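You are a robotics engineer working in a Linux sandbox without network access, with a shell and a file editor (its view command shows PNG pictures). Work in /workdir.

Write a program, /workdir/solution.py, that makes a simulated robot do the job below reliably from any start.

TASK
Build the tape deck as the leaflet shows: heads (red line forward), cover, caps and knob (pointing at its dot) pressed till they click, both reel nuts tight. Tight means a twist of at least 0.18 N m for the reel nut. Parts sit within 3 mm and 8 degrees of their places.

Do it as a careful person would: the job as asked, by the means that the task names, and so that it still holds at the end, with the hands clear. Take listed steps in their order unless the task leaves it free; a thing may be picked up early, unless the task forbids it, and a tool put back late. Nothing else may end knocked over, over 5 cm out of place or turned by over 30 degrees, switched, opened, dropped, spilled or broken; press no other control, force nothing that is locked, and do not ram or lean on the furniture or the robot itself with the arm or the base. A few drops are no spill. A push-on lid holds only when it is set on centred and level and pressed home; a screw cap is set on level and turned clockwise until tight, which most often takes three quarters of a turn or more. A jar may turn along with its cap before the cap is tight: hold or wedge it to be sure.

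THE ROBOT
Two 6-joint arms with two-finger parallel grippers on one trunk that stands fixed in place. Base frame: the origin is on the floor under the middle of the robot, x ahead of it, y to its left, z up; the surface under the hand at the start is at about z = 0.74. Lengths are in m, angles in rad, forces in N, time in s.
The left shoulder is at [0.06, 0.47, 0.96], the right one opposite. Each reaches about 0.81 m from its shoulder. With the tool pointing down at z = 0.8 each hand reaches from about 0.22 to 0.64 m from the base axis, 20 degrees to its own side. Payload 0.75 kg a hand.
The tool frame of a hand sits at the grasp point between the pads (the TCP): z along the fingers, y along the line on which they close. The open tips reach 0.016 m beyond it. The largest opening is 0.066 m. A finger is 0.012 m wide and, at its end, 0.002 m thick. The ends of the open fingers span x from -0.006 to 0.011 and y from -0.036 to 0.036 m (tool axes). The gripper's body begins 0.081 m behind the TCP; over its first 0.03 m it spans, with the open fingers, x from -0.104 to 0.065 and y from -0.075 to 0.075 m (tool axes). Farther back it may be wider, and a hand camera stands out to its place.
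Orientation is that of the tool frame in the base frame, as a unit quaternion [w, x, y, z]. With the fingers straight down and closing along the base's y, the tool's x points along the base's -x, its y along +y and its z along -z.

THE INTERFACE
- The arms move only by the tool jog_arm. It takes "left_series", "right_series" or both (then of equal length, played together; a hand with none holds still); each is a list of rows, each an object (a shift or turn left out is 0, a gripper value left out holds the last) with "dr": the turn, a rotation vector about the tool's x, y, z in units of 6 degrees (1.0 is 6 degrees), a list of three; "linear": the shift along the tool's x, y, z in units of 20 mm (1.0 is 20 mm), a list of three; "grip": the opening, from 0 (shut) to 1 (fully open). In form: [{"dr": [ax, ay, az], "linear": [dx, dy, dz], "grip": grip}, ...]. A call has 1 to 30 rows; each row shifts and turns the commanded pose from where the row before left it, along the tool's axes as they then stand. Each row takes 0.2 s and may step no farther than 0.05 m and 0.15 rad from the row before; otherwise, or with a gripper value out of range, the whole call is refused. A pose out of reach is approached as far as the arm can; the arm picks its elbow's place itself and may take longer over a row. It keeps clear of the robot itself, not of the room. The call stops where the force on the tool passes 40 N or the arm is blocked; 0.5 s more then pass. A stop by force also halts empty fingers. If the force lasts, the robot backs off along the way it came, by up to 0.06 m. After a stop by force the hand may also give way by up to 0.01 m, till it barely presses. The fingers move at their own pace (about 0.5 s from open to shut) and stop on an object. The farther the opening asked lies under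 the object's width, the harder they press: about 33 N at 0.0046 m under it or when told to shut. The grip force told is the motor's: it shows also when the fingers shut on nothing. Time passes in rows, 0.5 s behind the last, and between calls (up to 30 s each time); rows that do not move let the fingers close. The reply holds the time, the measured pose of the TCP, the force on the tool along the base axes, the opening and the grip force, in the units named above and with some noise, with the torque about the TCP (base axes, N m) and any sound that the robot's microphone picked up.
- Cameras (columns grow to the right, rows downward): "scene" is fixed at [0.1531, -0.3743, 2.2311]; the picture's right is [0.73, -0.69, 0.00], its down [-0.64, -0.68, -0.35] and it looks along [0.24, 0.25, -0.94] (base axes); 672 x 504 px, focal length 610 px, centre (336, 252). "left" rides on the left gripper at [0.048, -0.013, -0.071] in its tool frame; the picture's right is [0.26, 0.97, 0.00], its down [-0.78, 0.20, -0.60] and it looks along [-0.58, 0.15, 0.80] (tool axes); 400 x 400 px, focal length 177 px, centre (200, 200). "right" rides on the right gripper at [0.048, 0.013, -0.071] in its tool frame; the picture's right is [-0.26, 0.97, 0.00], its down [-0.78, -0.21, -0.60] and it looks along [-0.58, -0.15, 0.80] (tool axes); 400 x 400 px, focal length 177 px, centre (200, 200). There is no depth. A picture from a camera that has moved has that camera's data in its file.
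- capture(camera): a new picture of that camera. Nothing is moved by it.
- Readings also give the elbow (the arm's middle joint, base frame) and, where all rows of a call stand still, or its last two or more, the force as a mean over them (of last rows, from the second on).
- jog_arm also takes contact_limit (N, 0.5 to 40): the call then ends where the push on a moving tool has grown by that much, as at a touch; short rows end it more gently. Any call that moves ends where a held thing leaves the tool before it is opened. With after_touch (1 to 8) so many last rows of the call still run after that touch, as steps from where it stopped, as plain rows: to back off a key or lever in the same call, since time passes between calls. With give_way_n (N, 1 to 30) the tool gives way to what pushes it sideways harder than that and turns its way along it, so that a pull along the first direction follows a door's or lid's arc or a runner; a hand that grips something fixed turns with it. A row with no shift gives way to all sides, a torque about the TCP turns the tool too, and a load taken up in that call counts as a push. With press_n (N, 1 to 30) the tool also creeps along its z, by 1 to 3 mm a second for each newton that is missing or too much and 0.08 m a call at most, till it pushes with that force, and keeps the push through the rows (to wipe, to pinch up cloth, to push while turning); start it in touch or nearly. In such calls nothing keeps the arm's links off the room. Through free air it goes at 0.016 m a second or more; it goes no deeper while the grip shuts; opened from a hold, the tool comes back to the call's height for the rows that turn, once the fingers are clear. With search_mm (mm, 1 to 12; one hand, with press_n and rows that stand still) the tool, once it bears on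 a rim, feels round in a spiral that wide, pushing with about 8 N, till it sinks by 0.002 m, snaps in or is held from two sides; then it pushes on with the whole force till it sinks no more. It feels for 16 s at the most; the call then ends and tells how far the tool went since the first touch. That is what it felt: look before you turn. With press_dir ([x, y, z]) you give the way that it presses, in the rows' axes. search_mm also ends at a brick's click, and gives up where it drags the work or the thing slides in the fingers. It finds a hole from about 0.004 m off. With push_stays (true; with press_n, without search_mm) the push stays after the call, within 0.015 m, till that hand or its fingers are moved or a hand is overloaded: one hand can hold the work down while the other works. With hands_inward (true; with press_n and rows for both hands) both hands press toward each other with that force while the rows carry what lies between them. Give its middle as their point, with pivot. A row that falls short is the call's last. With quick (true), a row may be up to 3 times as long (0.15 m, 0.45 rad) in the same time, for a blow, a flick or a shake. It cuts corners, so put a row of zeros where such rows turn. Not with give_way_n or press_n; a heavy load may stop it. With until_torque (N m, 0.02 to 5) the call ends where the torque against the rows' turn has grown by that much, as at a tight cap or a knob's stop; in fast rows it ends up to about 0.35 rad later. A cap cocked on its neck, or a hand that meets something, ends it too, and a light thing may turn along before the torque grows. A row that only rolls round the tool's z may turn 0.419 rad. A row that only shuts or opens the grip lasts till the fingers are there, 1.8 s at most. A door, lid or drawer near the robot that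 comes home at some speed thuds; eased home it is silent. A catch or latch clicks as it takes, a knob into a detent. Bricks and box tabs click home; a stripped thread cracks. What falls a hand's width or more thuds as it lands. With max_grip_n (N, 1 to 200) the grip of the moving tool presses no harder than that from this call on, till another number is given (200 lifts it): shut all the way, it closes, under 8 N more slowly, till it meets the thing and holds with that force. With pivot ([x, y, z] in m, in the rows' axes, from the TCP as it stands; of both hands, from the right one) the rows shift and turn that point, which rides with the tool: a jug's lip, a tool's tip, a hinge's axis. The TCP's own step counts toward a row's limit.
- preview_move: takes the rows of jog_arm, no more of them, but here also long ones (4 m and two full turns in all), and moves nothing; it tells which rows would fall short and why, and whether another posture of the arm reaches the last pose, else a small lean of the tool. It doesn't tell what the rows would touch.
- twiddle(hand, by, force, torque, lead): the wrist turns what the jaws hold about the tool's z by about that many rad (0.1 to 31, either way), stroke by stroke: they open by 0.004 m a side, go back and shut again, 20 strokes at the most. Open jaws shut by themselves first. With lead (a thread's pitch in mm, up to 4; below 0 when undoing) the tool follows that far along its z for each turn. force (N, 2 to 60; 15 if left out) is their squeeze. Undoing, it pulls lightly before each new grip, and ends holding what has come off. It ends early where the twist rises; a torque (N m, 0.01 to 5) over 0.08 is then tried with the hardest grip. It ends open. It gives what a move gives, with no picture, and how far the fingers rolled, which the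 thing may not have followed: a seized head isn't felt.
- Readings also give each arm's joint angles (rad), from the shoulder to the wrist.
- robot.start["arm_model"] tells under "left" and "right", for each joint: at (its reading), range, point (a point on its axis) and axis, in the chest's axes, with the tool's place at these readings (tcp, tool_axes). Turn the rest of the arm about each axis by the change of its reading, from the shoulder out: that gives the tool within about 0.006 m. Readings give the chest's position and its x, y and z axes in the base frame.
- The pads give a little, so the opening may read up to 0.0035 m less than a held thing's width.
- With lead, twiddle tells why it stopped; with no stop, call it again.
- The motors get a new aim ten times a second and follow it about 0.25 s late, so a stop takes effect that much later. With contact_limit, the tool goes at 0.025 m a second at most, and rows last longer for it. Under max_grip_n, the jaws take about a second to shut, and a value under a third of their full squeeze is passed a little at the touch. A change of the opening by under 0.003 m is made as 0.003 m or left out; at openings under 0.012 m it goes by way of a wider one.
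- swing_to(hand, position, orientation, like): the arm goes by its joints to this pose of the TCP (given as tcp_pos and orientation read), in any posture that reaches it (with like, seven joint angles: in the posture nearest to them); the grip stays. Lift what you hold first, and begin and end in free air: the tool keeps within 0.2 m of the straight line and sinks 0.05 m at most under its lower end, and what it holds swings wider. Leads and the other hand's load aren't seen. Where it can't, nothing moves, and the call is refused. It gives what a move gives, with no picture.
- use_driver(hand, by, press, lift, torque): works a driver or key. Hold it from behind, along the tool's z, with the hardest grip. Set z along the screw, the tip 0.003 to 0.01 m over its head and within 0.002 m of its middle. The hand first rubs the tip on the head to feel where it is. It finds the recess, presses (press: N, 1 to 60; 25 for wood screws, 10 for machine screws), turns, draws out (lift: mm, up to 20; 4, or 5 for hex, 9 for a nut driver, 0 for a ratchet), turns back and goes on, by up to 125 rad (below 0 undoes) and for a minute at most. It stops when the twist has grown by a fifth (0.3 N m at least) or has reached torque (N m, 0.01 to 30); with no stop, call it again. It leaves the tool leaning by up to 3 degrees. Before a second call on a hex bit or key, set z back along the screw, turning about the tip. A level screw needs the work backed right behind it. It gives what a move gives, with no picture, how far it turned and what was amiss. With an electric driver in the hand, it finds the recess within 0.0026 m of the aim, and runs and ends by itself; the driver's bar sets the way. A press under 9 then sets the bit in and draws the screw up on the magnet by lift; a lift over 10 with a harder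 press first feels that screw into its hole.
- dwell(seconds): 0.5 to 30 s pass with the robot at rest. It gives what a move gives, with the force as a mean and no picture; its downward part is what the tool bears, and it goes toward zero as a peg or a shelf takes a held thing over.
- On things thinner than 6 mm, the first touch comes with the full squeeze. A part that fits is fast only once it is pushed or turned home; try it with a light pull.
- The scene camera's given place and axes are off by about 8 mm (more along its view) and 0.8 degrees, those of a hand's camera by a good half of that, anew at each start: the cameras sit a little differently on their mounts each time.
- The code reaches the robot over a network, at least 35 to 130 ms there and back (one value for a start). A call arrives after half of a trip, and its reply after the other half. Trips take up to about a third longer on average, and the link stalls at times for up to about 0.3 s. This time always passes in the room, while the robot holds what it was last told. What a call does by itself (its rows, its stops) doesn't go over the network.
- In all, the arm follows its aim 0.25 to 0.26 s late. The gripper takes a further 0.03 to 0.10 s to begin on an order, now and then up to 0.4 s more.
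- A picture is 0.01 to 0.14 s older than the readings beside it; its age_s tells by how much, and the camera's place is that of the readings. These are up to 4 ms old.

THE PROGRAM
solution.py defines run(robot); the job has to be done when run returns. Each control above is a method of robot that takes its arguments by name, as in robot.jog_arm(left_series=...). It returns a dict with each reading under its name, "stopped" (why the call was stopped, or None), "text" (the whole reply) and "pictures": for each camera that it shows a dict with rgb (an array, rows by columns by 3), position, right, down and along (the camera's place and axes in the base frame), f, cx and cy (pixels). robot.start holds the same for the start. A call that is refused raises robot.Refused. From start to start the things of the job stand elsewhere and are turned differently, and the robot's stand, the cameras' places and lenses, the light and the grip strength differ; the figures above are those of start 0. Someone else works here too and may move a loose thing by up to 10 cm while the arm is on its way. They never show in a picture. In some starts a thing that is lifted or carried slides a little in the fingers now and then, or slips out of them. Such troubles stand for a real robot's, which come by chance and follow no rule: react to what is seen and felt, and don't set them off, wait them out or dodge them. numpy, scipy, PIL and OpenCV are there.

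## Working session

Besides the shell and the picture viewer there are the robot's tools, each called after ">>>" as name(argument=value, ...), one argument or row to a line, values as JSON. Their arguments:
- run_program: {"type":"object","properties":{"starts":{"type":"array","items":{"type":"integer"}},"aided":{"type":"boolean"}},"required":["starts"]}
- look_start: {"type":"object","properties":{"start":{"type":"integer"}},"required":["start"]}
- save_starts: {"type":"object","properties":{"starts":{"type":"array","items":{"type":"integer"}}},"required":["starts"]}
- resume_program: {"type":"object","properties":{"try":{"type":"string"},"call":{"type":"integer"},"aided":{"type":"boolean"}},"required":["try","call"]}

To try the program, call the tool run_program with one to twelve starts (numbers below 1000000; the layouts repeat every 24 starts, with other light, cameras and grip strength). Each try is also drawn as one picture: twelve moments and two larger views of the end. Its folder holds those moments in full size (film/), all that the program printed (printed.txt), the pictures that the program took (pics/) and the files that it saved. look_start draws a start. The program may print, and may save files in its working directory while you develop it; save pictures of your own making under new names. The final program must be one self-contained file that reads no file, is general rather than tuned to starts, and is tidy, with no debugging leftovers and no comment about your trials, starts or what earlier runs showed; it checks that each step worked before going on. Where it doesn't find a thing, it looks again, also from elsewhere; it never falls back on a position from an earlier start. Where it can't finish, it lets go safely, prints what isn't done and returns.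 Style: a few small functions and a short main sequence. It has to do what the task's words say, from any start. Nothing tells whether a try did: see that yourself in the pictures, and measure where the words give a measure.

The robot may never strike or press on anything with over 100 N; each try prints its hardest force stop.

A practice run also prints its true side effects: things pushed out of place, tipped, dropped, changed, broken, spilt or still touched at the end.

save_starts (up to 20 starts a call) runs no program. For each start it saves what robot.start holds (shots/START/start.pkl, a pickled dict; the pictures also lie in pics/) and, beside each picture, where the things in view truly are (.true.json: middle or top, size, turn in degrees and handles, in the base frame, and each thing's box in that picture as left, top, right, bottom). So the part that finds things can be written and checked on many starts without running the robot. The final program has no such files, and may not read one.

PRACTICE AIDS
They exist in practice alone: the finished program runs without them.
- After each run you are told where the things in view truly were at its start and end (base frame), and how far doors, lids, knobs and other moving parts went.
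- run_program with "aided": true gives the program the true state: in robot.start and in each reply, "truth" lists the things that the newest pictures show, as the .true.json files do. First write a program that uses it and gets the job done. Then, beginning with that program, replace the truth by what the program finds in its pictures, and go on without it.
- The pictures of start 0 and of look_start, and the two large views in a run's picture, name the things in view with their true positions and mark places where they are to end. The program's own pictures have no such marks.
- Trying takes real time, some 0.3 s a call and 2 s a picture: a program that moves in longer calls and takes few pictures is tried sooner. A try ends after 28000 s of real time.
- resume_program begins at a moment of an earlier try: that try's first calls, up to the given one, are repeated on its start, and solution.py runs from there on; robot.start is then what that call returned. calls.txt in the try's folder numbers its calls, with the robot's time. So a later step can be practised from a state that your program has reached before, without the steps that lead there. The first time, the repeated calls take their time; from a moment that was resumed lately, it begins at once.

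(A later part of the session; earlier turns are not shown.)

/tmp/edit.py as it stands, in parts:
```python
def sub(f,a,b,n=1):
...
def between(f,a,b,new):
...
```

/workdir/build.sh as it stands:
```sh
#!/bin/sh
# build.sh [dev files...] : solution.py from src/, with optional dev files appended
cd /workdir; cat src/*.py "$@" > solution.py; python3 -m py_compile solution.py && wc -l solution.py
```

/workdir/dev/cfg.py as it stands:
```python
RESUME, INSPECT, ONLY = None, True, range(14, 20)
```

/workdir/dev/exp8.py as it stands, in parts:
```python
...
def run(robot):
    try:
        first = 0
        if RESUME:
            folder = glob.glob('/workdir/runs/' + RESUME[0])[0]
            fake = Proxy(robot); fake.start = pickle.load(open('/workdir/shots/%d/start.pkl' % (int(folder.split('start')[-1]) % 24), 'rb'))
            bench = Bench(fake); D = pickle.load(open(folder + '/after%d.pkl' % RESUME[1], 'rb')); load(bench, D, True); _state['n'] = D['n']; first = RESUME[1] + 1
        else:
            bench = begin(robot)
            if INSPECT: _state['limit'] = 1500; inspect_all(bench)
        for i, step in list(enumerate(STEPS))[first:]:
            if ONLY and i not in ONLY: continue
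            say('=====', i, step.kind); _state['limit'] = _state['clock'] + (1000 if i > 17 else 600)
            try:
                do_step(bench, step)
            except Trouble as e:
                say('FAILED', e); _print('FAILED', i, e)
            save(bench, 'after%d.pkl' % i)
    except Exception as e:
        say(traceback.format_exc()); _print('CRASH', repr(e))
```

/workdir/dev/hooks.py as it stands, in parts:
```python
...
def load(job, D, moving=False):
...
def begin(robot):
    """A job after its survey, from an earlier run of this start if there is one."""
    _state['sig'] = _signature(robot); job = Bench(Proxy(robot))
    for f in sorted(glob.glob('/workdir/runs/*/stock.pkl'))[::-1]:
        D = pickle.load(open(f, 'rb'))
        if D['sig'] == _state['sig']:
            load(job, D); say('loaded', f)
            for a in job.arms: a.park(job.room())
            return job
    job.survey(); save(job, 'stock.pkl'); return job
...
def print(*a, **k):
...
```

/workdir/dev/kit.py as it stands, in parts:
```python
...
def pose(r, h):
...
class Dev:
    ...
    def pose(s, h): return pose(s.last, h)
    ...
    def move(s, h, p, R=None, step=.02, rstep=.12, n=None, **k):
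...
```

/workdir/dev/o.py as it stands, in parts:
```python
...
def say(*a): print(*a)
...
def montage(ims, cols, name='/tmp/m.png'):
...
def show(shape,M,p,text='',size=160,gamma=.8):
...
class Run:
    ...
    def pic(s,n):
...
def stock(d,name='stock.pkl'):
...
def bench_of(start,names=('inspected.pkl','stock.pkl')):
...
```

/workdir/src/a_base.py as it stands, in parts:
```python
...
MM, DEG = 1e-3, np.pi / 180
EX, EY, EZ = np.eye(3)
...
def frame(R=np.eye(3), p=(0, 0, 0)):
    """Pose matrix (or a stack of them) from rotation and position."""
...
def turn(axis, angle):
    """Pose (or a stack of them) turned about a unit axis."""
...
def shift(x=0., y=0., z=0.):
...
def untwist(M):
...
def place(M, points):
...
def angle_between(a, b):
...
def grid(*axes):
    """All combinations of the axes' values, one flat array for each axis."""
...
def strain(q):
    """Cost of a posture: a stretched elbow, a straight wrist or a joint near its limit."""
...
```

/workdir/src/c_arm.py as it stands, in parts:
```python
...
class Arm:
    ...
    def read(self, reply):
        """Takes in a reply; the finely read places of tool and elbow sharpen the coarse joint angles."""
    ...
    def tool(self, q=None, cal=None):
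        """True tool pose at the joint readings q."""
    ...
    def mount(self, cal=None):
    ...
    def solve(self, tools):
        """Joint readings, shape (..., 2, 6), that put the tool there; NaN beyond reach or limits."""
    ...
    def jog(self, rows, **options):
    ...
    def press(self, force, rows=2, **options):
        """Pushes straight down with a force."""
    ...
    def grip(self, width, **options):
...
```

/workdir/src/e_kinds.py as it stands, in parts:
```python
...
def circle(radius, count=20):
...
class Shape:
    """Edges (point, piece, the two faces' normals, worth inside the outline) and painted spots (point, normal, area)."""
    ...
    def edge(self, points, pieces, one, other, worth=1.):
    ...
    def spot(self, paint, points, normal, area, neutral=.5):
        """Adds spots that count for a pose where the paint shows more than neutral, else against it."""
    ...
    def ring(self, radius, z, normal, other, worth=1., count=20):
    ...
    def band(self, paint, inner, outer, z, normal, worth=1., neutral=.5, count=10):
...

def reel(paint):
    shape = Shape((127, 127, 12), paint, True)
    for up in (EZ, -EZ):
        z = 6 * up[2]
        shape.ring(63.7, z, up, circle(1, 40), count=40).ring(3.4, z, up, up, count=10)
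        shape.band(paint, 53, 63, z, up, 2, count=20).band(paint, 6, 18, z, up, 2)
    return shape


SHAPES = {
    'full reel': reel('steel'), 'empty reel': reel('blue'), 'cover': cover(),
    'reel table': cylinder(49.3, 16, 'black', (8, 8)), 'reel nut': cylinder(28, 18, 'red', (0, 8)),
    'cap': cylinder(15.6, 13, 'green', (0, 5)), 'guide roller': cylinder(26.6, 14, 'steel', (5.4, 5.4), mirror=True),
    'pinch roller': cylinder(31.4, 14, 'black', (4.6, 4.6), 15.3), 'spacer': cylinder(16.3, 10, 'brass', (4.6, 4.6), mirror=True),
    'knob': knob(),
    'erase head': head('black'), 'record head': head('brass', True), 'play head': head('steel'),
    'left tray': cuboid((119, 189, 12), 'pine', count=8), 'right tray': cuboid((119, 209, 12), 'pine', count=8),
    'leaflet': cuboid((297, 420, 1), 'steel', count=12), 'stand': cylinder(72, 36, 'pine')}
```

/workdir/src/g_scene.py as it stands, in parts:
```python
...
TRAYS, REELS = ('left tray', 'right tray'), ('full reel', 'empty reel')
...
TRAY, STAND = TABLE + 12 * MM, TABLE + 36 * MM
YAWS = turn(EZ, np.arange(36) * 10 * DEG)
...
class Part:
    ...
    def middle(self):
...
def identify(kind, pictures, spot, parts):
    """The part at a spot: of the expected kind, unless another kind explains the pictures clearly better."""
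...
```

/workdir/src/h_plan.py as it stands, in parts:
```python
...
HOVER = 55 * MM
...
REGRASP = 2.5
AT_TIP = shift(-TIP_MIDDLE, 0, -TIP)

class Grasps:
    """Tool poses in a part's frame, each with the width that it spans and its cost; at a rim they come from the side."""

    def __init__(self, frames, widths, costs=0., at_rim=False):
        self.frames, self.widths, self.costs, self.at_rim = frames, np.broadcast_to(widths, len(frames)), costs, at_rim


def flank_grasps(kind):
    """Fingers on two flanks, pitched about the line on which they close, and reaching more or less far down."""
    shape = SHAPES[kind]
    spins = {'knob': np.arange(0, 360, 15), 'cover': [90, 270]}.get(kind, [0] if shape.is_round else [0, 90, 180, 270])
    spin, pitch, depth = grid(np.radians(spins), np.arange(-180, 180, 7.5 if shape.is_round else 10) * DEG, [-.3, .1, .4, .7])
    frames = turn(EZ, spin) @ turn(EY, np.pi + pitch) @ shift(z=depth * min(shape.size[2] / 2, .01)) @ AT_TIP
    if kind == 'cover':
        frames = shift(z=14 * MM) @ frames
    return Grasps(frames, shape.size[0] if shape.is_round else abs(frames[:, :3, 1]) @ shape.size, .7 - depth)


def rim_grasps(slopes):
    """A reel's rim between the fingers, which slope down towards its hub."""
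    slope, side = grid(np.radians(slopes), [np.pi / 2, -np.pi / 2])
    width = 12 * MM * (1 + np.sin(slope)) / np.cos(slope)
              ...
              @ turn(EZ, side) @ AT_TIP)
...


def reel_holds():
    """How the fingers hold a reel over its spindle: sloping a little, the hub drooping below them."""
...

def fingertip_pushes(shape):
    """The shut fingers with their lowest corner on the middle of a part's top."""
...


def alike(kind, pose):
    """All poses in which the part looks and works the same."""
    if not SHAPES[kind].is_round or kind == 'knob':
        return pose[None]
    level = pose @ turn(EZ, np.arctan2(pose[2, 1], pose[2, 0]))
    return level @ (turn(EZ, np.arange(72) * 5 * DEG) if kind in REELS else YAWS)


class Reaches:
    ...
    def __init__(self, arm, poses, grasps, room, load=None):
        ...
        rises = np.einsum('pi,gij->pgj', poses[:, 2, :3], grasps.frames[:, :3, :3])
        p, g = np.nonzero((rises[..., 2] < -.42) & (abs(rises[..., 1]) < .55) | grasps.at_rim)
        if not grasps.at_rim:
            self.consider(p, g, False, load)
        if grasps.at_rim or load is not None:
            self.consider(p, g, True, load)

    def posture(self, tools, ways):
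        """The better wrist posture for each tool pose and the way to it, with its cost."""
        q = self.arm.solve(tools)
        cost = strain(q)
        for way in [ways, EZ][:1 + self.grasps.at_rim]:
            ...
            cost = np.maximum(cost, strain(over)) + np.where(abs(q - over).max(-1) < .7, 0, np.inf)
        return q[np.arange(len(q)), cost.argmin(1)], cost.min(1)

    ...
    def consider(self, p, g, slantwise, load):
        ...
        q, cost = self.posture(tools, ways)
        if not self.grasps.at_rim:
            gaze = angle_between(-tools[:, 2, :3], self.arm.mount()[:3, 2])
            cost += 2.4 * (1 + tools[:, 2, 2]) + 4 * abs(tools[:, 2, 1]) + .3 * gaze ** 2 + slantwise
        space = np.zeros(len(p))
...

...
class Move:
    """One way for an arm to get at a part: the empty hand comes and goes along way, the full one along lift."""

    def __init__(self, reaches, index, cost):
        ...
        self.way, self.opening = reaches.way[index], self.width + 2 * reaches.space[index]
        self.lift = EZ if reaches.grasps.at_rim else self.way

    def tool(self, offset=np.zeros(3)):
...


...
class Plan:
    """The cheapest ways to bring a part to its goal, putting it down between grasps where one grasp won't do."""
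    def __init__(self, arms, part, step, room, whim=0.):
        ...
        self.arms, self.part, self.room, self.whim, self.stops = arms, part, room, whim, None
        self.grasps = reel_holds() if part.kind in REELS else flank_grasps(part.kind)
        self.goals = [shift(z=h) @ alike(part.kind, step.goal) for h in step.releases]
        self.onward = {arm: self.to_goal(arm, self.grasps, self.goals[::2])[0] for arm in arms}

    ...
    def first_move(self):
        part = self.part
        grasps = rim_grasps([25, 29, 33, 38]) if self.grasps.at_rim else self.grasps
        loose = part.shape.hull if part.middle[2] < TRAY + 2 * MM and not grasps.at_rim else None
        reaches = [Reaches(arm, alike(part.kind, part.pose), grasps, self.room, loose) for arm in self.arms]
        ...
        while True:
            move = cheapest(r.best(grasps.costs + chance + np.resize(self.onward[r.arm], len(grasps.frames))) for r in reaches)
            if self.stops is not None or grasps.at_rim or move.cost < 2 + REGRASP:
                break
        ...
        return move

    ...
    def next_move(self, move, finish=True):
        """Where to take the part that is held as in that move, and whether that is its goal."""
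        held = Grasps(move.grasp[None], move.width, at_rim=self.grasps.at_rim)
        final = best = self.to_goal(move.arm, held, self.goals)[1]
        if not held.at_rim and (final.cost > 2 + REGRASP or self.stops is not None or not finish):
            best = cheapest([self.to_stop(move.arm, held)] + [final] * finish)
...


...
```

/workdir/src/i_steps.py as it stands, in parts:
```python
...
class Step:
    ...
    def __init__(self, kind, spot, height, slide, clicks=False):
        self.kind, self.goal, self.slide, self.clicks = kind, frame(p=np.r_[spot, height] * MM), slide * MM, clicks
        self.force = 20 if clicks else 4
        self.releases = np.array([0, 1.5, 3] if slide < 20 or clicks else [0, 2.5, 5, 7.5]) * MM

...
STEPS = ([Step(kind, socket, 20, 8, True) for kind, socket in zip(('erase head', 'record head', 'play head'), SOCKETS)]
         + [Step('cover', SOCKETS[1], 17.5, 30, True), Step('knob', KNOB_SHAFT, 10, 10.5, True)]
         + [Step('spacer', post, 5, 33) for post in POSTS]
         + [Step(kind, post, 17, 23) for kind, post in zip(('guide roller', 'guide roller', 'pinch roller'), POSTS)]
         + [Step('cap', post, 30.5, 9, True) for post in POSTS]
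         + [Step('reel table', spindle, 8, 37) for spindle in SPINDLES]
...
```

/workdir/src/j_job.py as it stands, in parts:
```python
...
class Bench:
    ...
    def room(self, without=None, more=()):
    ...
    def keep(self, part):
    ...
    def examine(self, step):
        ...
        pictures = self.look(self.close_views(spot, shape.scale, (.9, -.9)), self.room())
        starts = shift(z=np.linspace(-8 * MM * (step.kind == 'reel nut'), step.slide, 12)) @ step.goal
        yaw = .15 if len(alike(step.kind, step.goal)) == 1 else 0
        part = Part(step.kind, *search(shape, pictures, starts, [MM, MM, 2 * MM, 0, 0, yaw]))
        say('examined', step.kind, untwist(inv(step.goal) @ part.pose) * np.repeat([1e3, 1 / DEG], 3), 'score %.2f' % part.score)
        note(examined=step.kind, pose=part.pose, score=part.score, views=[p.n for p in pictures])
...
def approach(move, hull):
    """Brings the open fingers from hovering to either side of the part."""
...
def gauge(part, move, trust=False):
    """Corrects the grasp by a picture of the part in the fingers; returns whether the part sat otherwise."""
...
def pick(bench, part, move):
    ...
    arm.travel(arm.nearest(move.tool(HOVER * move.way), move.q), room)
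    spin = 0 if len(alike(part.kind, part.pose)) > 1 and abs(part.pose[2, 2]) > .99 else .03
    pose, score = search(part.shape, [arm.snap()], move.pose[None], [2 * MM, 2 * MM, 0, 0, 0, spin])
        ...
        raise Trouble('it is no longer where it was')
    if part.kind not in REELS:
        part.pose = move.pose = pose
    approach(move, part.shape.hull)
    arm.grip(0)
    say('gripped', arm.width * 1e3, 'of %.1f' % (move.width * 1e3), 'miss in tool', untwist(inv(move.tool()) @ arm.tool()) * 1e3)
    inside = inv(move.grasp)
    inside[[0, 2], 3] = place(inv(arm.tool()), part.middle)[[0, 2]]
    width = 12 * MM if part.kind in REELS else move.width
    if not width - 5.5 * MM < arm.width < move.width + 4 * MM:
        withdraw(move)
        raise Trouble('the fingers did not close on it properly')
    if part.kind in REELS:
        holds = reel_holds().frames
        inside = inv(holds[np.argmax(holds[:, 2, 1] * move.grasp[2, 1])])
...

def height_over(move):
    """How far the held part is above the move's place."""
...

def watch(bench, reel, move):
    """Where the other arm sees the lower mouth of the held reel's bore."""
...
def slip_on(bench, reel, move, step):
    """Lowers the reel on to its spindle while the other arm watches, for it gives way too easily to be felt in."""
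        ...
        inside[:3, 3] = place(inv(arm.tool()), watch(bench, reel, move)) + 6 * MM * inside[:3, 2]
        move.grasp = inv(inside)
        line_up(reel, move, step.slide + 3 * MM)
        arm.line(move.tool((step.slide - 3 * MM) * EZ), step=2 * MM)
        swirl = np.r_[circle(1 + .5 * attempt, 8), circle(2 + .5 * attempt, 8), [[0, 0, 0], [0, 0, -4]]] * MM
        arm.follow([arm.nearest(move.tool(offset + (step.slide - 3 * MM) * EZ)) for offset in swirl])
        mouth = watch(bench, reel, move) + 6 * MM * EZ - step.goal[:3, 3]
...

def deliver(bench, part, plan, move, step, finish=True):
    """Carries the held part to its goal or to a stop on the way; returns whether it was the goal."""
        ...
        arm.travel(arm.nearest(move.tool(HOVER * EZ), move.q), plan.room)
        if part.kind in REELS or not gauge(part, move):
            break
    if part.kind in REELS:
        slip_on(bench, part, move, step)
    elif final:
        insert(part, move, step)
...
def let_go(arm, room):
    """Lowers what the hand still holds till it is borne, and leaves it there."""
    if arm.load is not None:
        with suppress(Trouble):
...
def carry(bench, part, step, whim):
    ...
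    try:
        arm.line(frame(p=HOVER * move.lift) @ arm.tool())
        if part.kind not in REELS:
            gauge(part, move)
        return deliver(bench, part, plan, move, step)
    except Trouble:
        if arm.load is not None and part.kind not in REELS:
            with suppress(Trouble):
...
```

View /tmp/m.png

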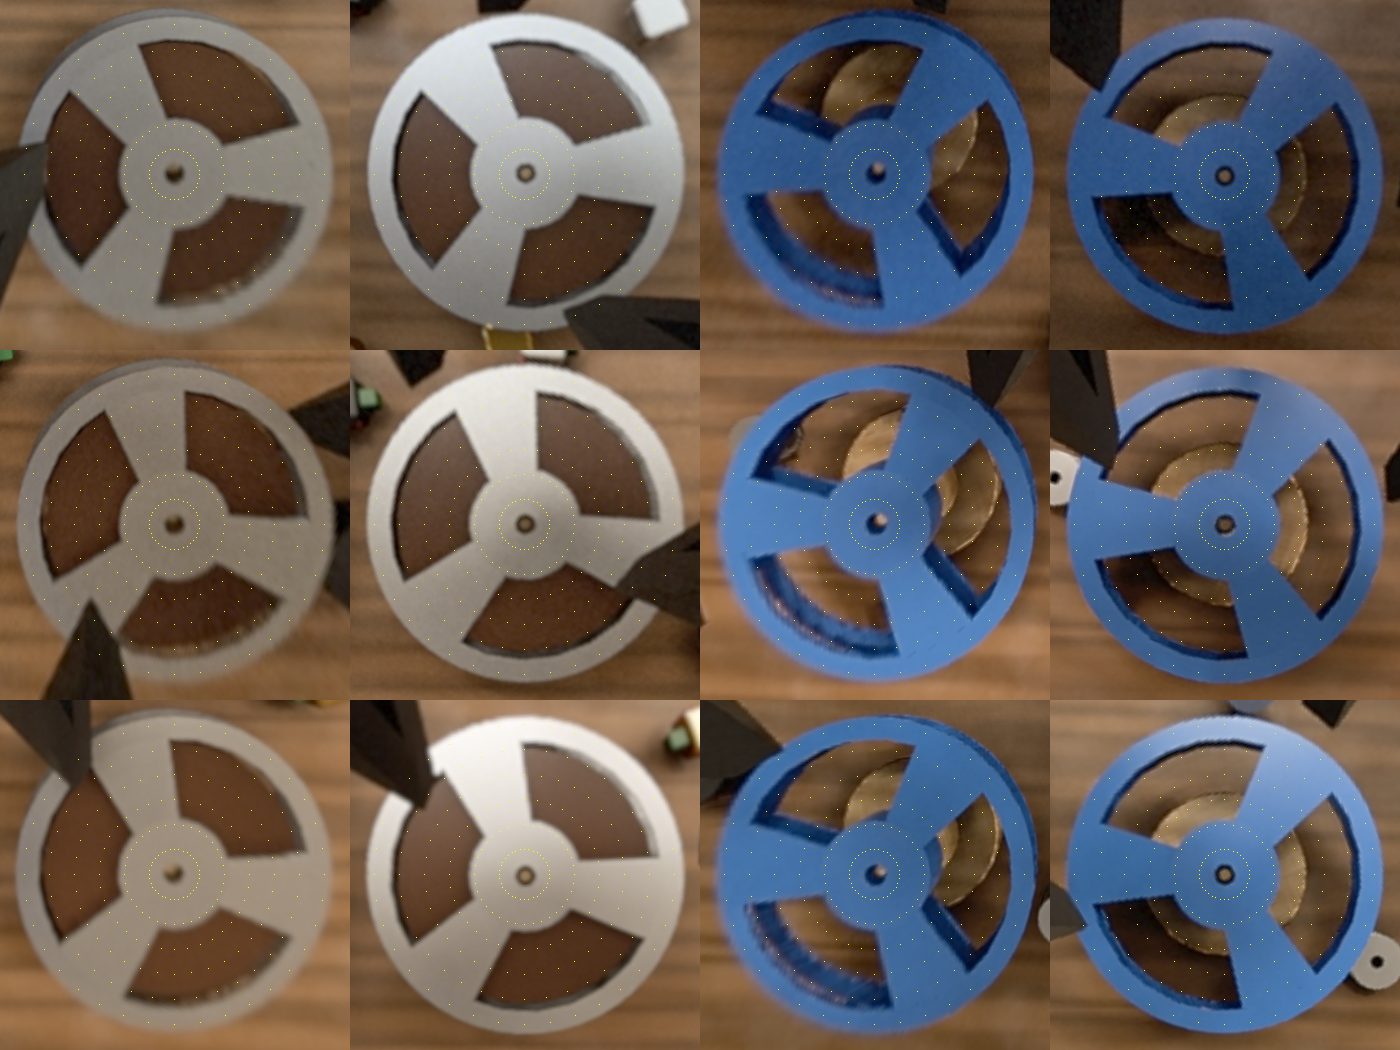

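```bash
cd /workdir && cp -r src src_v6 && cat dev/edit.py
cat > /tmp/e.py <<'E'
exec(open('/workdir/dev/edit.py').read())
between('e_kinds','def reel(paint):','SHAPES = {','''def reel(paint):
    """A hub and a rim joined by three spokes, the first along x."""
    shape = Shape((127, 127, 12), paint, True)
    shape.ring(63.7, 6, EZ, circle(1, 40), count=40).ring(3.4, 6, EZ, EZ, count=10).ring(63.7, -6, -EZ, circle(1, 40), count=40)
    shape.band(paint, 55, 63, 6, EZ, 2, count=20).band(paint, 6, 21, 6, EZ, 2)
    radii = np.linspace(26, 50, 4)[:, None]
    for spoke in (0, 120, 240):
        ways = turn(EZ, (spoke + np.array([-18.5, 18.5, -9, 9, 32, 50, 70, 88])) * DEG)[:, :3, 0]
        for way in ways[:2]:
            shape.edge(radii * way + 6 * EZ, 8 * way, EZ, EZ, .6)
        for radius in (22.5, 54):
            shape.edge(radius * ways[4:] + 6 * EZ, np.cross(EZ, ways[4:]) * radius * .36, EZ, EZ, .6)
        shape.spot(paint, (radii[1::2] * ways[2:4, None]).reshape(-1, 3) + 6 * EZ, EZ, 1200)
        shape.spot(paint, (radii[1:3] * ways[5:7, None]).reshape(-1, 3) + 6 * EZ, EZ, -1200)
    return shape


''')
between('h_plan','class Grasps:','def flank_grasps','''class Grasps:
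    """Tool poses in a part's frame, each with the width that it spans and its cost."""

    def __init__(self, frames, widths, costs=0.):
        self.frames, self.widths, self.costs = frames, np.broadcast_to(widths, len(frames)), costs


''')
between('h_plan','def rim_grasps','def fingertip_pushes','''def hub_grasps(kind):
    """The fingertips in two of a reel's windows, as deep as the tape lets them, on either side of its hub."""
    depth = 2 * MM if kind == 'full reel' else 5 * MM
    spin, pitch = grid([0, np.pi], np.arange(-50, 51, 5) * DEG)
    corner = shift(x=5 * MM * np.clip(pitch / (25 * DEG), -1, 1))
    return Grasps(shift(1.2 * depth + MM, 0, 6 * MM - depth) @ turn(EZ, spin) @ turn(EY, np.pi + pitch) @ corner @ AT_TIP, 45 * MM)


''')
sub('h_plan','''    if not SHAPES[kind].is_round or kind == 'knob':
        return pose[None]
    level = pose @ turn(EZ, np.arctan2(pose[2, 1], pose[2, 0]))
    return level @ (turn(EZ, np.arange(72) * 5 * DEG) if kind in REELS else YAWS)''','''    if not SHAPES[kind].is_round or kind == 'knob':
        return pose[None]
    return pose @ YAWS[::12] if kind in REELS else pose @ turn(EZ, np.arctan2(pose[2, 1], pose[2, 0])) @ YAWS''')
sub('h_plan','''(abs(rises[..., 1]) < .55) | grasps.at_rim)
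        if not grasps.at_rim:
            self.consider(p, g, False, load)
        if grasps.at_rim or load is not None:''','''(abs(rises[..., 1]) < .55))
        self.consider(p, g, False, load)
        if load is not None:''')
between('h_plan','        q = self.arm.solve(tools)\n        cost = strain(q)','        return q[np.arange(len(q))','''        q, over = self.arm.solve(tools), self.arm.solve(frame(p=HOVER * ways) @ tools)
        cost = np.maximum(strain(q), strain(over)) + np.where(abs(q - over).max(-1) < .7, 0, np.inf)
''')
sub('h_plan','''        if not self.grasps.at_rim:
            gaze = angle_between(-tools[:, 2, :3], self.arm.mount()[:3, 2])
            cost += 2.4''','''        gaze = angle_between(-tools[:, 2, :3], self.arm.mount()[:3, 2])
        cost += 2.4''')
sub('h_plan','''"""One way for an arm to get at a part: the empty hand comes and goes along way, the full one along lift."""''','''"""One way for an arm to get at a part; the hand comes and goes along way."""''')
sub('h_plan','''        self.lift = EZ if reaches.grasps.at_rim else self.way
''','')
sub('h_plan','''reel_holds() if part.kind in REELS else flank_grasps(part.kind)
        self.goals = [shift(z=h) @ alike(part.kind, step.goal) for h in step.releases]''','''hub_grasps(part.kind) if part.kind in REELS else flank_grasps(part.kind)
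        self.goals = [shift(z=h) @ step.poses for h in step.releases]''')
sub('h_plan','''        part = self.part
        grasps = rim_grasps([25, 29, 33, 38]) if self.grasps.at_rim else self.grasps
        loose = part.shape.hull if part.middle[2] < TRAY + 2 * MM and not grasps.at_rim else None''','''        part, grasps = self.part, self.grasps
        loose = part.shape.hull if part.middle[2] < TRAY + 2 * MM else None''')
sub('h_plan','''np.resize(self.onward[r.arm], len(grasps.frames))) for r in reaches)
            if self.stops is not None or grasps.at_rim or move.cost''','''self.onward[r.arm]) for r in reaches)
            if self.stops is not None or move.cost''')
sub('h_plan',''', move.width, at_rim=self.grasps.at_rim)''',''', move.width)''')
sub('h_plan','''if not held.at_rim and (final.cost > 2 + REGRASP or self.stops is not None or not finish):''','''if final.cost > 2 + REGRASP or self.stops is not None or not finish:''')
sub('i_steps','''        self.force = 20''','''        self.poses = self.goal @ YAWS if kind in REELS else alike(kind, self.goal)
        self.force = 20''')
sub('j_job','''@ step.goal
        yaw = .15 if len(alike(step.kind, step.goal)) == 1 else 0''','''@ step.goal
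        if step.kind in REELS:
            starts = np.concatenate(starts[:, None] @ YAWS[:12])
        yaw = .15 if len(alike(step.kind, step.goal)) < len(YAWS) else 0''')
sub('j_job','''len(alike(part.kind, part.pose)) > 1 and''','''len(alike(part.kind, part.pose)) == len(YAWS) and''')
sub('j_job','''    if part.kind not in REELS:
        part.pose = move.pose = pose
    approach(move, part.shape.hull)
    arm.grip(0)
''','''    part.pose = move.pose = pose
    approach(move, part.shape.hull)
    if part.kind == 'full reel':
        arm.press(4, 5)
        say('on tape, miss in tool', untwist(inv(move.tool()) @ arm.tool()) * 1e3, (arm.tool() - move.tool())[:3, 3] * 1e3)
        arm.opening = 0
        arm.jog([{'grip': 0}] + [{}] * 6, press_n=4, press_dir=(-arm.tool()[2, :3]).tolist(), max_grip_n=SQUEEZE)
    else:
        arm.grip(0, max_grip_n=200)
''')
sub('j_job','''    width = 12 * MM if part.kind in REELS else move.width
    if not width - 5.5''','''    if not move.width - 5.5''')
between('j_job','''    if part.kind in REELS:
        holds =''','def height_over','''    move.grasp = inv(inside)
    arm.opening, arm.load = move.width, place(inside, part.shape.hull)


''')
between('j_job','def watch(','def deliver(','')
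sub('j_job','''        if part.kind in REELS or not gauge(part, move):
            break
    if part.kind in REELS:
        slip_on(bench, part, move, step)
    elif final:''','''        if not gauge(part, move):
            break
    if final:''')
sub('j_job','''HOVER * move.lift) @ arm.tool())
        if part.kind not in REELS:
            gauge(part, move)''','''HOVER * move.way) @ arm.tool())
        gauge(part, move)''')
sub('j_job','''if arm.load is not None and part.kind not in REELS:''','''if arm.load is not None:''')
sub('j_job','''def deliver(bench, part,''','''def deliver(part,''')
sub('j_job','''return deliver(bench, part,''','''return deliver(part,''')
sub('j_job','''    deliver(bench, part,''','''    deliver(part,''')
E
python3 /tmp/e.py && export OMP_NUM_THREADS=1 && cat > /tmp/a.py <<'E'
exec(open('/workdir/dev/o.py').read())
ims=[]
for s in (61,62,63,65,66,67,68,70,71):
    R=Run(22,s); b=bench_of(s)
    for kind in REELS:
        m=[m for m in R.meta if m.get('inspected')==kind][0]
        ps=[R.pic(n) for n in m['views']]; t=time.time()
        old=[p for p in b.parts if p.kind==kind][0]; b.parts.remove(old)
        part=identify(kind,ps,old.middle,b.parts); b.keep(part)
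        ims.append(show(part.shape,part.pose,ps[0],'%d %.2f'%(s,part.score),size=220))
        step=[x for x in STEPS if x.kind==kind][0]
        try:
            mv=Plan(b.arms,part,step,b.room(part)).first_move(); print(s,kind,part.middle*1e3,(part.middle-old.middle)*1e3,mv.arm.name,mv.tool()[:3,2],'%.1f'%mv.cost,'%.1fs'%(time.time()-t))
        except Trouble as e: print(s,kind,part.middle*1e3,e)
montage(ims,6)
E
python3 /tmp/a.py | grep -v identify
```

```text
def sub(f,a,b,n=1):
    f='/workdir/src/'+[x for x in __import__('os').listdir('/workdir/src') if x.startswith(f)][0]
    s=open(f).read(); assert s.count(a)>=1,(f,a); open(f,'w').write(s.replace(a,b) if n==0 else s.replace(a,b,n))
def between(f,a,b,new):
    f='/workdir/src/'+[x for x in __import__('os').listdir('/workdir/src') if x.startswith(f)][0]
    s=open(f).read(); i=s.index(a); j=len(s) if b is None else s.index(b,i+1); open(f,'w').write(s[:i]+new+s[j:])
61 full reel [181.33  288.241 -32.5  ] [ 0.044 -0.159  0.   ] left [ 0.484 -0.594 -0.643] 2.0 0.6s
61 empty reel [  97.657 -305.852  -32.5  ] [-0.028 -0.227  0.   ] right [ 0.006  0.087 -0.996] 0.2 0.6s
62 full reel [ 96.793 320.341 -32.5  ] [-0.214  0.11   0.   ] left [ 0.006 -0.087 -0.996] 0.2 0.5s
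62 empty reel [ 120.403 -288.219  -32.5  ] [-0.003 -0.02   0.   ] right [-0.081 -0.031 -0.996] 0.2 0.5s
63 full reel [121.101 271.85  -32.5  ] [-0.072 -0.023  0.   ] left [ 0.247 -0.343 -0.906] 0.5 0.4s
63 empty reel [ 124.882 -294.998  -32.5  ] [ 0.    -0.011  0.   ] right [ 0.073 -0.048 -0.996] 0.2 0.5s
65 full reel [107.424 289.064 -32.5  ] [-0.026 -0.05   0.   ] left [ 0.41   0.101 -0.906] 0.5 0.4s
65 empty reel [ 103.432 -292.699  -32.5  ] [0.175 0.055 0.   ] right [ 0.005  0.087 -0.996] 0.2 0.5s
66 full reel [101.49  277.195 -32.5  ] [0.014 0.023 0.   ] left [ 0.1   -0.411 -0.906] 0.5 0.5s
66 empty reel [ 154.669 -297.787  -32.5  ] [0.096 0.021 0.   ] right [ 0.043 -0.076 -0.996] 0.2 0.5s
67 full reel [163.801 303.367 -32.5  ] no way to grasp the full reel
67 empty reel [ 112.316 -275.033  -32.5  ] [0.011 0.052 0.   ] right [ 0.08   0.034 -0.996] 0.2 0.6s
68 full reel [159.519 292.811 -32.5  ] no way to grasp the full reel
68 empty reel [  90.289 -286.5    -32.5  ] [-0.045 -0.032  0.   ] right [ 0.014  0.086 -0.996] 0.2 0.5s
70 full reel [121.378 276.663 -32.5  ] [-0.034  0.071  0.   ] left [ 0.694 -0.136 -0.707] 1.8 0.3s
70 empty reel [  87.259 -276.633  -32.5  ] [-0.002 -0.034  0.   ] right [ 0.536  0.204 -0.819] 0.9 0.4s
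71 full reel [105.379 289.026 -32.5  ] [-0.026  0.025  0.   ] left [ 0.662  0.247 -0.707] 1.4 0.4s
71 empty reel [  89.385 -285.273  -32.5  ] [-0.004 -0.006  0.   ] right [ 0.143 -0.099 -0.985] 0.2 0.4s
```

View /tmp/m.png

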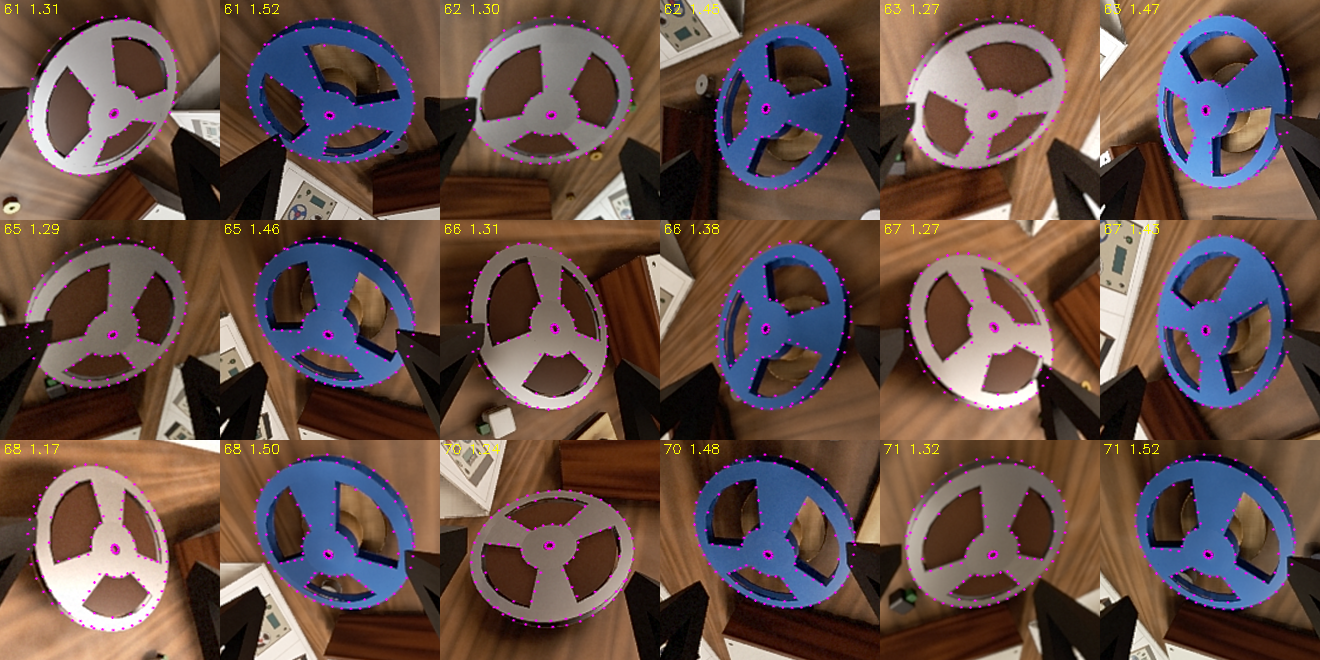

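```bash
cd /workdir && python3 - <<'E'
s=open('dev/hooks.py').read()
s=s.replace("""    for f in sorted(glob.glob('/workdir/runs/*/stock.pkl'))[::-1]:""","""    for f in sorted(glob.glob('/workdir/runs/*/inspected.pkl'))[::-1] * CACHE + sorted(glob.glob('/workdir/runs/*/stock.pkl'))[::-1] * CACHE:""")
s=s.replace("load(job, D); say('loaded', f)","load(job, D); say('loaded', f); _state['start'] = int(f.split('start')[-1].split('/')[0])")
open('dev/hooks.py','w').write(s)
s=open('dev/exp8.py').read()
s=s.replace("            if INSPECT:","            globals()['SQUEEZE'] = 200 if _state['start'] in (63, 66) else 14\n            if INSPECT:")
s=s.replace("(1000 if i > 17 else 600)","(LIMIT + 400 if i > 17 else LIMIT)")
open('dev/exp8.py','w').write(s)
E
echo "RESUME, INSPECT, ONLY, CACHE, LIMIT = None, False, range(14, 18), True, 220" > dev/cfg.py && ./build.sh dev/hooks.py dev/cfg.py dev/exp8.py
```

```text
1770 solution.py
```

>>> run_program(
  starts=[61,62,63,65,66,71],
)

```text
start 61: the program ran to its end; ended at 344 s after 191 calls; force stops 0; side effects: none; picture: runs/023_start61/film.png
truly, at the start (base frame, m): reel table middle [0.637, 0.329, 0.748], turned 136.0 degrees; full reel middle [0.607, 0.088, 0.782], turned -142.0 degrees; reel table middle [0.347, -0.717, 0.748], turned 77.0 degrees; empty reel middle [0.523, -0.506, 0.782], turned -63.0 degrees; roller spacer middle [0.46, 0.077, 0.745], turned 109.0 degrees; guide roller middle [0.424, -0.57, 0.747], turned -175.0 degrees; roller spacer middle [0.482, 0.183, 0.745], turned 85.0 degrees; roller spacer middle [0.248, 0.006, 0.745], turned -64.0 degrees; pinch roller middle [0.321, -0.588, 0.759], turned 127.0 degrees; reel nut middle [0.268, -0.569, 0.749], turned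 -4.0 degrees; reel nut middle [0.378, -0.605, 0.761], turned -90.0 degrees; roller cap middle [0.234, -0.364, 0.746], turned 75.0 degrees; roller cap middle [0.246, -0.441, 0.746], turned -9.0 degrees; roller cap middle [0.225, -0.551, 0.746], turned -55.0 degrees; erase head middle [0.379, 0.063, 0.758], turned -87.0 degrees; record head middle [0.372, 0.183, 0.758], turned -87.0 degrees
truly, at the end (base frame, m): reel table middle [0.483, -0.12, 0.823], turned 141.0 degrees; full reel middle [0.553, 0.015, 0.785], turned 176.0 degrees; reel table middle [0.483, -0.28, 0.823], turned 113.0 degrees; empty reel middle [0.523, -0.506, 0.782], turned -63.0 degrees; roller spacer middle [0.46, 0.077, 0.745], turned 109.0 degrees; guide roller middle [0.424, -0.57, 0.747], turned -175.0 degrees; roller spacer middle [0.482, 0.183, 0.745], turned 85.0 degrees; roller spacer middle [0.248, 0.006, 0.745], turned -64.0 degrees; pinch roller middle [0.321, -0.588, 0.759], turned 127.0 degrees; reel nut middle [0.268, -0.569, 0.749], turned -4.0 degrees; reel nut middle [0.378, -0.605, 0.761], turned -90.0 degrees; roller cap middle [0.234, -0.364, 0.746], turned 75.0 degrees; roller cap middle [0.246, -0.441, 0.746], turned -9.0 degrees; roller cap middle [0.225, -0.551, 0.746], turned -55.0 degrees; erase head middle [0.379, 0.063, 0.758], turned -87.0 degrees; record head middle [0.372, 0.183, 0.758], turned -87.0 degrees
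CRASH TimeoutError('dev time limit')

start 62: the program ran to its end; ended at 375 s after 177 calls; force stops 0; side effects: td reel0 is still touched; picture: runs/023_start62/film.png
truly, at the start (base frame, m): reel table middle [0.688, 0.336, 0.748], turned 55.0 degrees; full reel middle [0.523, 0.32, 0.782], turned -116.0 degrees; reel table middle [0.475, -0.472, 0.748], turned 90.0 degrees; empty reel middle [0.548, -0.288, 0.782], turned -69.0 degrees; roller spacer middle [0.615, 0.23, 0.745], turned 149.0 degrees; guide roller middle [0.609, -0.144, 0.747], turned 6.0 degrees; roller spacer middle [0.62, 0.109, 0.745], turned -125.0 degrees; guide roller middle [0.461, -0.367, 0.747], turned -30.0 degrees; roller spacer middle [0.377, 0.286, 0.747], turned 83.0 degrees; pinch roller middle [0.417, -0.478, 0.747], turned -6.0 degrees; reel nut middle [0.379, -0.431, 0.754], turned 30.0 degrees; roller cap middle [0.229, -0.133, 0.746], turned 155.0 degrees; roller cap middle [0.236, -0.293, 0.746], turned -66.0 degrees; roller cap middle [0.23, -0.357, 0.746], turned -14.0 degrees; erase head middle [0.432, 0.237, 0.75], turned 89.0 degrees; record head middle [0.605, 0.313, 0.75], turned 11.0 degrees
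truly, at the end (base frame, m): reel table middle [0.483, 0.08, 0.823], turned -42.0 degrees; full reel middle [0.484, 0.08, 0.849], turned 94.0 degrees; reel table middle [0.483, -0.08, 0.823], turned -70.0 degrees; empty reel middle [0.548, -0.288, 0.782], turned -69.0 degrees; guide roller middle [0.609, -0.144, 0.747], turned 6.0 degrees; guide roller middle [0.461, -0.367, 0.747], turned -30.0 degrees; roller spacer middle [0.377, 0.286, 0.747], turned 83.0 degrees; pinch roller middle [0.417, -0.478, 0.747], turned -6.0 degrees; reel nut middle [0.261, -0.446, 0.749], turned -118.0 degrees; reel nut middle [0.379, -0.431, 0.754], turned 30.0 degrees; roller cap middle [0.229, -0.133, 0.746], turned 155.0 degrees; roller cap middle [0.236, -0.293, 0.746], turned -66.0 degrees; roller cap middle [0.23, -0.357, 0.746], turned -14.0 degrees; erase head middle [0.432, 0.237, 0.75], turned 89.0 degrees; record head middle [0.605, 0.313, 0.75], turned 11.0 degrees; play head middle [0.443, 0.383, 0.75], turned -159.0 degrees
CRASH TimeoutError('dev time limit')

start 63: the program ran to its end; ended at 100 s after 64 calls; force stops 0; side effects: none; picture: runs/023_start63/film.png
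truly, at the start (base frame, m): reel table middle [0.719, 0.316, 0.748], turned -162.0 degrees; full reel middle [0.596, 0.222, 0.782], turned -84.0 degrees; reel table middle [0.552, -0.431, 0.748], turned -173.0 degrees; empty reel middle [0.601, -0.345, 0.782], turned -63.0 degrees; roller spacer middle [0.632, 0.35, 0.745], turned 36.0 degrees; guide roller middle [0.275, -0.256, 0.747], turned 132.0 degrees; roller spacer middle [0.273, 0.142, 0.745], turned -20.0 degrees; guide roller middle [0.547, -0.513, 0.747], turned -132.0 degrees; roller spacer middle [0.498, 0.274, 0.745], turned 160.0 degrees; pinch roller middle [0.347, -0.338, 0.747], turned -178.0 degrees; reel nut middle [0.293, -0.497, 0.749], turned -177.0 degrees; reel nut middle [0.391, -0.517, 0.749], turned 142.0 degrees; roller cap middle [0.3, -0.306, 0.746], turned 130.0 degrees; roller cap middle [0.312, -0.386, 0.746], turned -100.0 degrees; roller cap middle [0.31, -0.426, 0.746], turned -67.0 degrees; erase head middle [0.501, 0.161, 0.75], turned 71.0 degrees
truly, at the end (base frame, m): reel table middle [0.719, 0.316, 0.748], turned -162.0 degrees; full reel middle [0.596, 0.222, 0.782], turned -84.0 degrees; reel table middle [0.552, -0.431, 0.748], turned -173.0 degrees; empty reel middle [0.601, -0.345, 0.782], turned -63.0 degrees; roller spacer middle [0.632, 0.35, 0.745], turned 36.0 degrees; guide roller middle [0.275, -0.256, 0.747], turned 132.0 degrees; roller spacer middle [0.273, 0.142, 0.745], turned -20.0 degrees; guide roller middle [0.547, -0.513, 0.747], turned -132.0 degrees; roller spacer middle [0.498, 0.274, 0.745], turned 160.0 degrees; pinch roller middle [0.347, -0.338, 0.747], turned -178.0 degrees; reel nut middle [0.293, -0.497, 0.749], turned -177.0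 degrees; reel nut middle [0.391, -0.517, 0.749], turned 142.0 degrees; roller cap middle [0.3, -0.306, 0.746], turned 130.0 degrees; roller cap middle [0.312, -0.386, 0.746], turned -100.0 degrees; roller cap middle [0.31, -0.426, 0.746], turned -67.0 degrees; erase head middle [0.501, 0.161, 0.75], turned 71.0 degrees
CRASH KeyError('start')

start 65: the program ran to its end; ended at 341 s after 172 calls; force stops 0; side effects: none; picture: runs/023_start65/film.png
truly, at the start (base frame, m): reel table middle [0.634, 0.353, 0.748], turned 153.0 degrees; full reel middle [0.583, 0.24, 0.782], turned -136.0 degrees; reel table middle [0.29, -0.308, 0.748], turned 108.0 degrees; empty reel middle [0.579, -0.343, 0.782], turned -63.0 degrees; roller spacer middle [0.397, 0.367, 0.745], turned 43.0 degrees; roller spacer middle [0.28, -0.077, 0.745], turned -41.0 degrees; roller spacer middle [0.333, 0.398, 0.745], turned -53.0 degrees; pinch roller middle [0.307, -0.388, 0.747], turned -12.0 degrees; reel nut middle [0.411, -0.445, 0.761], turned -151.0 degrees; reel nut middle [0.457, -0.505, 0.749], turned -50.0 degrees; roller cap middle [0.354, -0.282, 0.758], turned 46.0 degrees; roller cap middle [0.356, -0.324, 0.758], turned -129.0 degrees; roller cap middle [0.328, -0.514, 0.746], turned 39.0 degrees; erase head middle [0.524, 0.155, 0.75], turned 97.0 degrees; record head middle [0.492, 0.403, 0.75], turned -155.0 degrees; play head middle [0.495, 0.252, 0.75], turned 85.0 degrees
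truly, at the end (base frame, m): full reel middle [0.533, 0.03, 0.837], turned 143.0 degrees; reel table middle [0.533, -0.13, 0.823], turned 12.0 degrees; empty reel middle [0.533, -0.13, 0.837], turned -151.0 degrees; roller spacer middle [0.397, 0.367, 0.745], turned 43.0 degrees; guide roller middle [0.557, -0.425, 0.747], turned 36.0 degrees; roller spacer middle [0.333, 0.398, 0.745], turned -53.0 degrees; pinch roller middle [0.307, -0.388, 0.747], turned -12.0 degrees; reel nut middle [0.411, -0.445, 0.761], turned -151.0 degrees; reel nut middle [0.457, -0.505, 0.749], turned -50.0 degrees; roller cap middle [0.354, -0.282, 0.758], turned 46.0 degrees; roller cap middle [0.356, -0.324, 0.758], turned -129.0 degrees; roller cap middle [0.328, -0.514, 0.746], turned 39.0 degrees; erase head middle [0.524, 0.155, 0.75], turned 97.0 degrees; record head middle [0.492, 0.403, 0.75], turned -155.0 degrees; play head middle [0.495, 0.252, 0.75], turned 85.0 degrees; head cover middle [0.401, 0.541, 0.758], turned -104.0 degrees

start 66: the program ran to its end; ended at 101 s after 64 calls; force stops 0; side effects: none; picture: runs/023_start66/film.png
truly, at the start (base frame, m): reel table middle [0.234, 0.231, 0.748], turned -143.0 degrees; full reel middle [0.527, 0.177, 0.782], turned -106.0 degrees; reel table middle [0.553, -0.597, 0.748], turned 83.0 degrees; empty reel middle [0.582, -0.398, 0.782], turned -91.0 degrees; roller spacer middle [0.345, 0.245, 0.757], turned 77.0 degrees; guide roller middle [0.563, -0.311, 0.747], turned 68.0 degrees; roller spacer middle [0.37, 0.384, 0.745], turned -76.0 degrees; guide roller middle [0.304, -0.382, 0.752], turned 123.0 degrees; roller spacer middle [0.677, 0.225, 0.745], turned 164.0 degrees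; pinch roller middle [0.369, -0.582, 0.747], turned -128.0 degrees; reel nut middle [0.245, -0.524, 0.749], turned 147.0 degrees; reel nut middle [0.438, -0.526, 0.756], turned 124.0 degrees; roller cap middle [0.254, -0.285, 0.746], turned -62.0 degrees; roller cap middle [0.348, -0.39, 0.758], turned -95.0 degrees; roller cap middle [0.326, -0.467, 0.758], turned -138.0 degrees; erase head middle [0.382, 0.146, 0.758], turned -88.0 degrees
truly, at the end (base frame, m): reel table middle [0.234, 0.231, 0.748], turned -143.0 degrees; full reel middle [0.527, 0.177, 0.782], turned -106.0 degrees; reel table middle [0.553, -0.597, 0.748], turned 83.0 degrees; empty reel middle [0.582, -0.398, 0.782], turned -91.0 degrees; roller spacer middle [0.345, 0.245, 0.757], turned 77.0 degrees; guide roller middle [0.563, -0.311, 0.747], turned 68.0 degrees; roller spacer middle [0.37, 0.384, 0.745], turned -76.0 degrees; guide roller middle [0.304, -0.382, 0.752], turned 123.0 degrees; roller spacer middle [0.677, 0.225, 0.745], turned 164.0 degrees; pinch roller middle [0.369, -0.582, 0.747], turned -128.0 degrees; reel nut middle [0.245, -0.524, 0.749], turned 147.0 degrees; reel nut middle [0.438, -0.526, 0.756], turned 124.0 degrees; roller cap middle [0.254, -0.285, 0.746], turned -62.0 degrees; roller cap middle [0.348, -0.39, 0.758], turned -95.0 degrees; roller cap middle [0.326, -0.467, 0.758], turned -138.0 degrees; erase head middle [0.382, 0.146, 0.758], turned -88.0 degrees
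CRASH KeyError('start')

start 71: the program ran to its end; ended at 360 s after 180 calls; force stops 0; side effects: none; picture: runs/023_start71/film.png
truly, at the start (base frame, m): reel table middle [0.725, 0.359, 0.748], turned 104.0 degrees; full reel middle [0.63, 0.19, 0.782], turned -130.0 degrees; reel table middle [0.575, -0.504, 0.748], turned 83.0 degrees; empty reel middle [0.615, -0.385, 0.782], turned -65.0 degrees; roller spacer middle [0.357, -0.041, 0.745], turned 140.0 degrees; guide roller middle [0.522, -0.372, 0.753], turned 76.0 degrees; roller spacer middle [0.564, 0.325, 0.745], turned -31.0 degrees; roller spacer middle [0.336, -0.147, 0.745], turned 66.0 degrees; pinch roller middle [0.342, -0.471, 0.747], turned 90.0 degrees; reel nut middle [0.422, -0.536, 0.754], turned -2.0 degrees; reel nut middle [0.495, -0.566, 0.749], turned 145.0 degrees; roller cap middle [0.353, -0.295, 0.746], turned 47.0 degrees; roller cap middle [0.366, -0.414, 0.746], turned 173.0 degrees; roller cap middle [0.465, -0.469, 0.758], turned 108.0 degrees; erase head middle [0.544, 0.124, 0.75], turned 28.0 degrees; record head middle [0.56, 0.272, 0.75], turned -69.0 degrees
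truly, at the end (base frame, m): reel table middle [0.583, -0.02, 0.823], turned 73.0 degrees; full reel middle [0.618, 0.102, 0.79], turned -165.0 degrees; reel table middle [0.583, -0.18, 0.823], turned 22.0 degrees; empty reel middle [0.615, -0.385, 0.782], turned -65.0 degrees; roller spacer middle [0.357, -0.041, 0.745], turned 140.0 degrees; guide roller middle [0.522, -0.372, 0.753], turned 76.0 degrees; roller spacer middle [0.564, 0.325, 0.745], turned -31.0 degrees; roller spacer middle [0.336, -0.147, 0.745], turned 66.0 degrees; pinch roller middle [0.342, -0.471, 0.747], turned 90.0 degrees; reel nut middle [0.422, -0.536, 0.754], turned -2.0 degrees; reel nut middle [0.495, -0.566, 0.749], turned 145.0 degrees; roller cap middle [0.353, -0.295, 0.746], turned 47.0 degrees; roller cap middle [0.366, -0.414, 0.746], turned 173.0 degrees; roller cap middle [0.465, -0.469, 0.758], turned 108.0 degrees; erase head middle [0.544, 0.124, 0.75], turned 28.0 degrees; record head middle [0.56, 0.272, 0.75], turned -69.0 degrees
CRASH TimeoutError('dev time limit')
```

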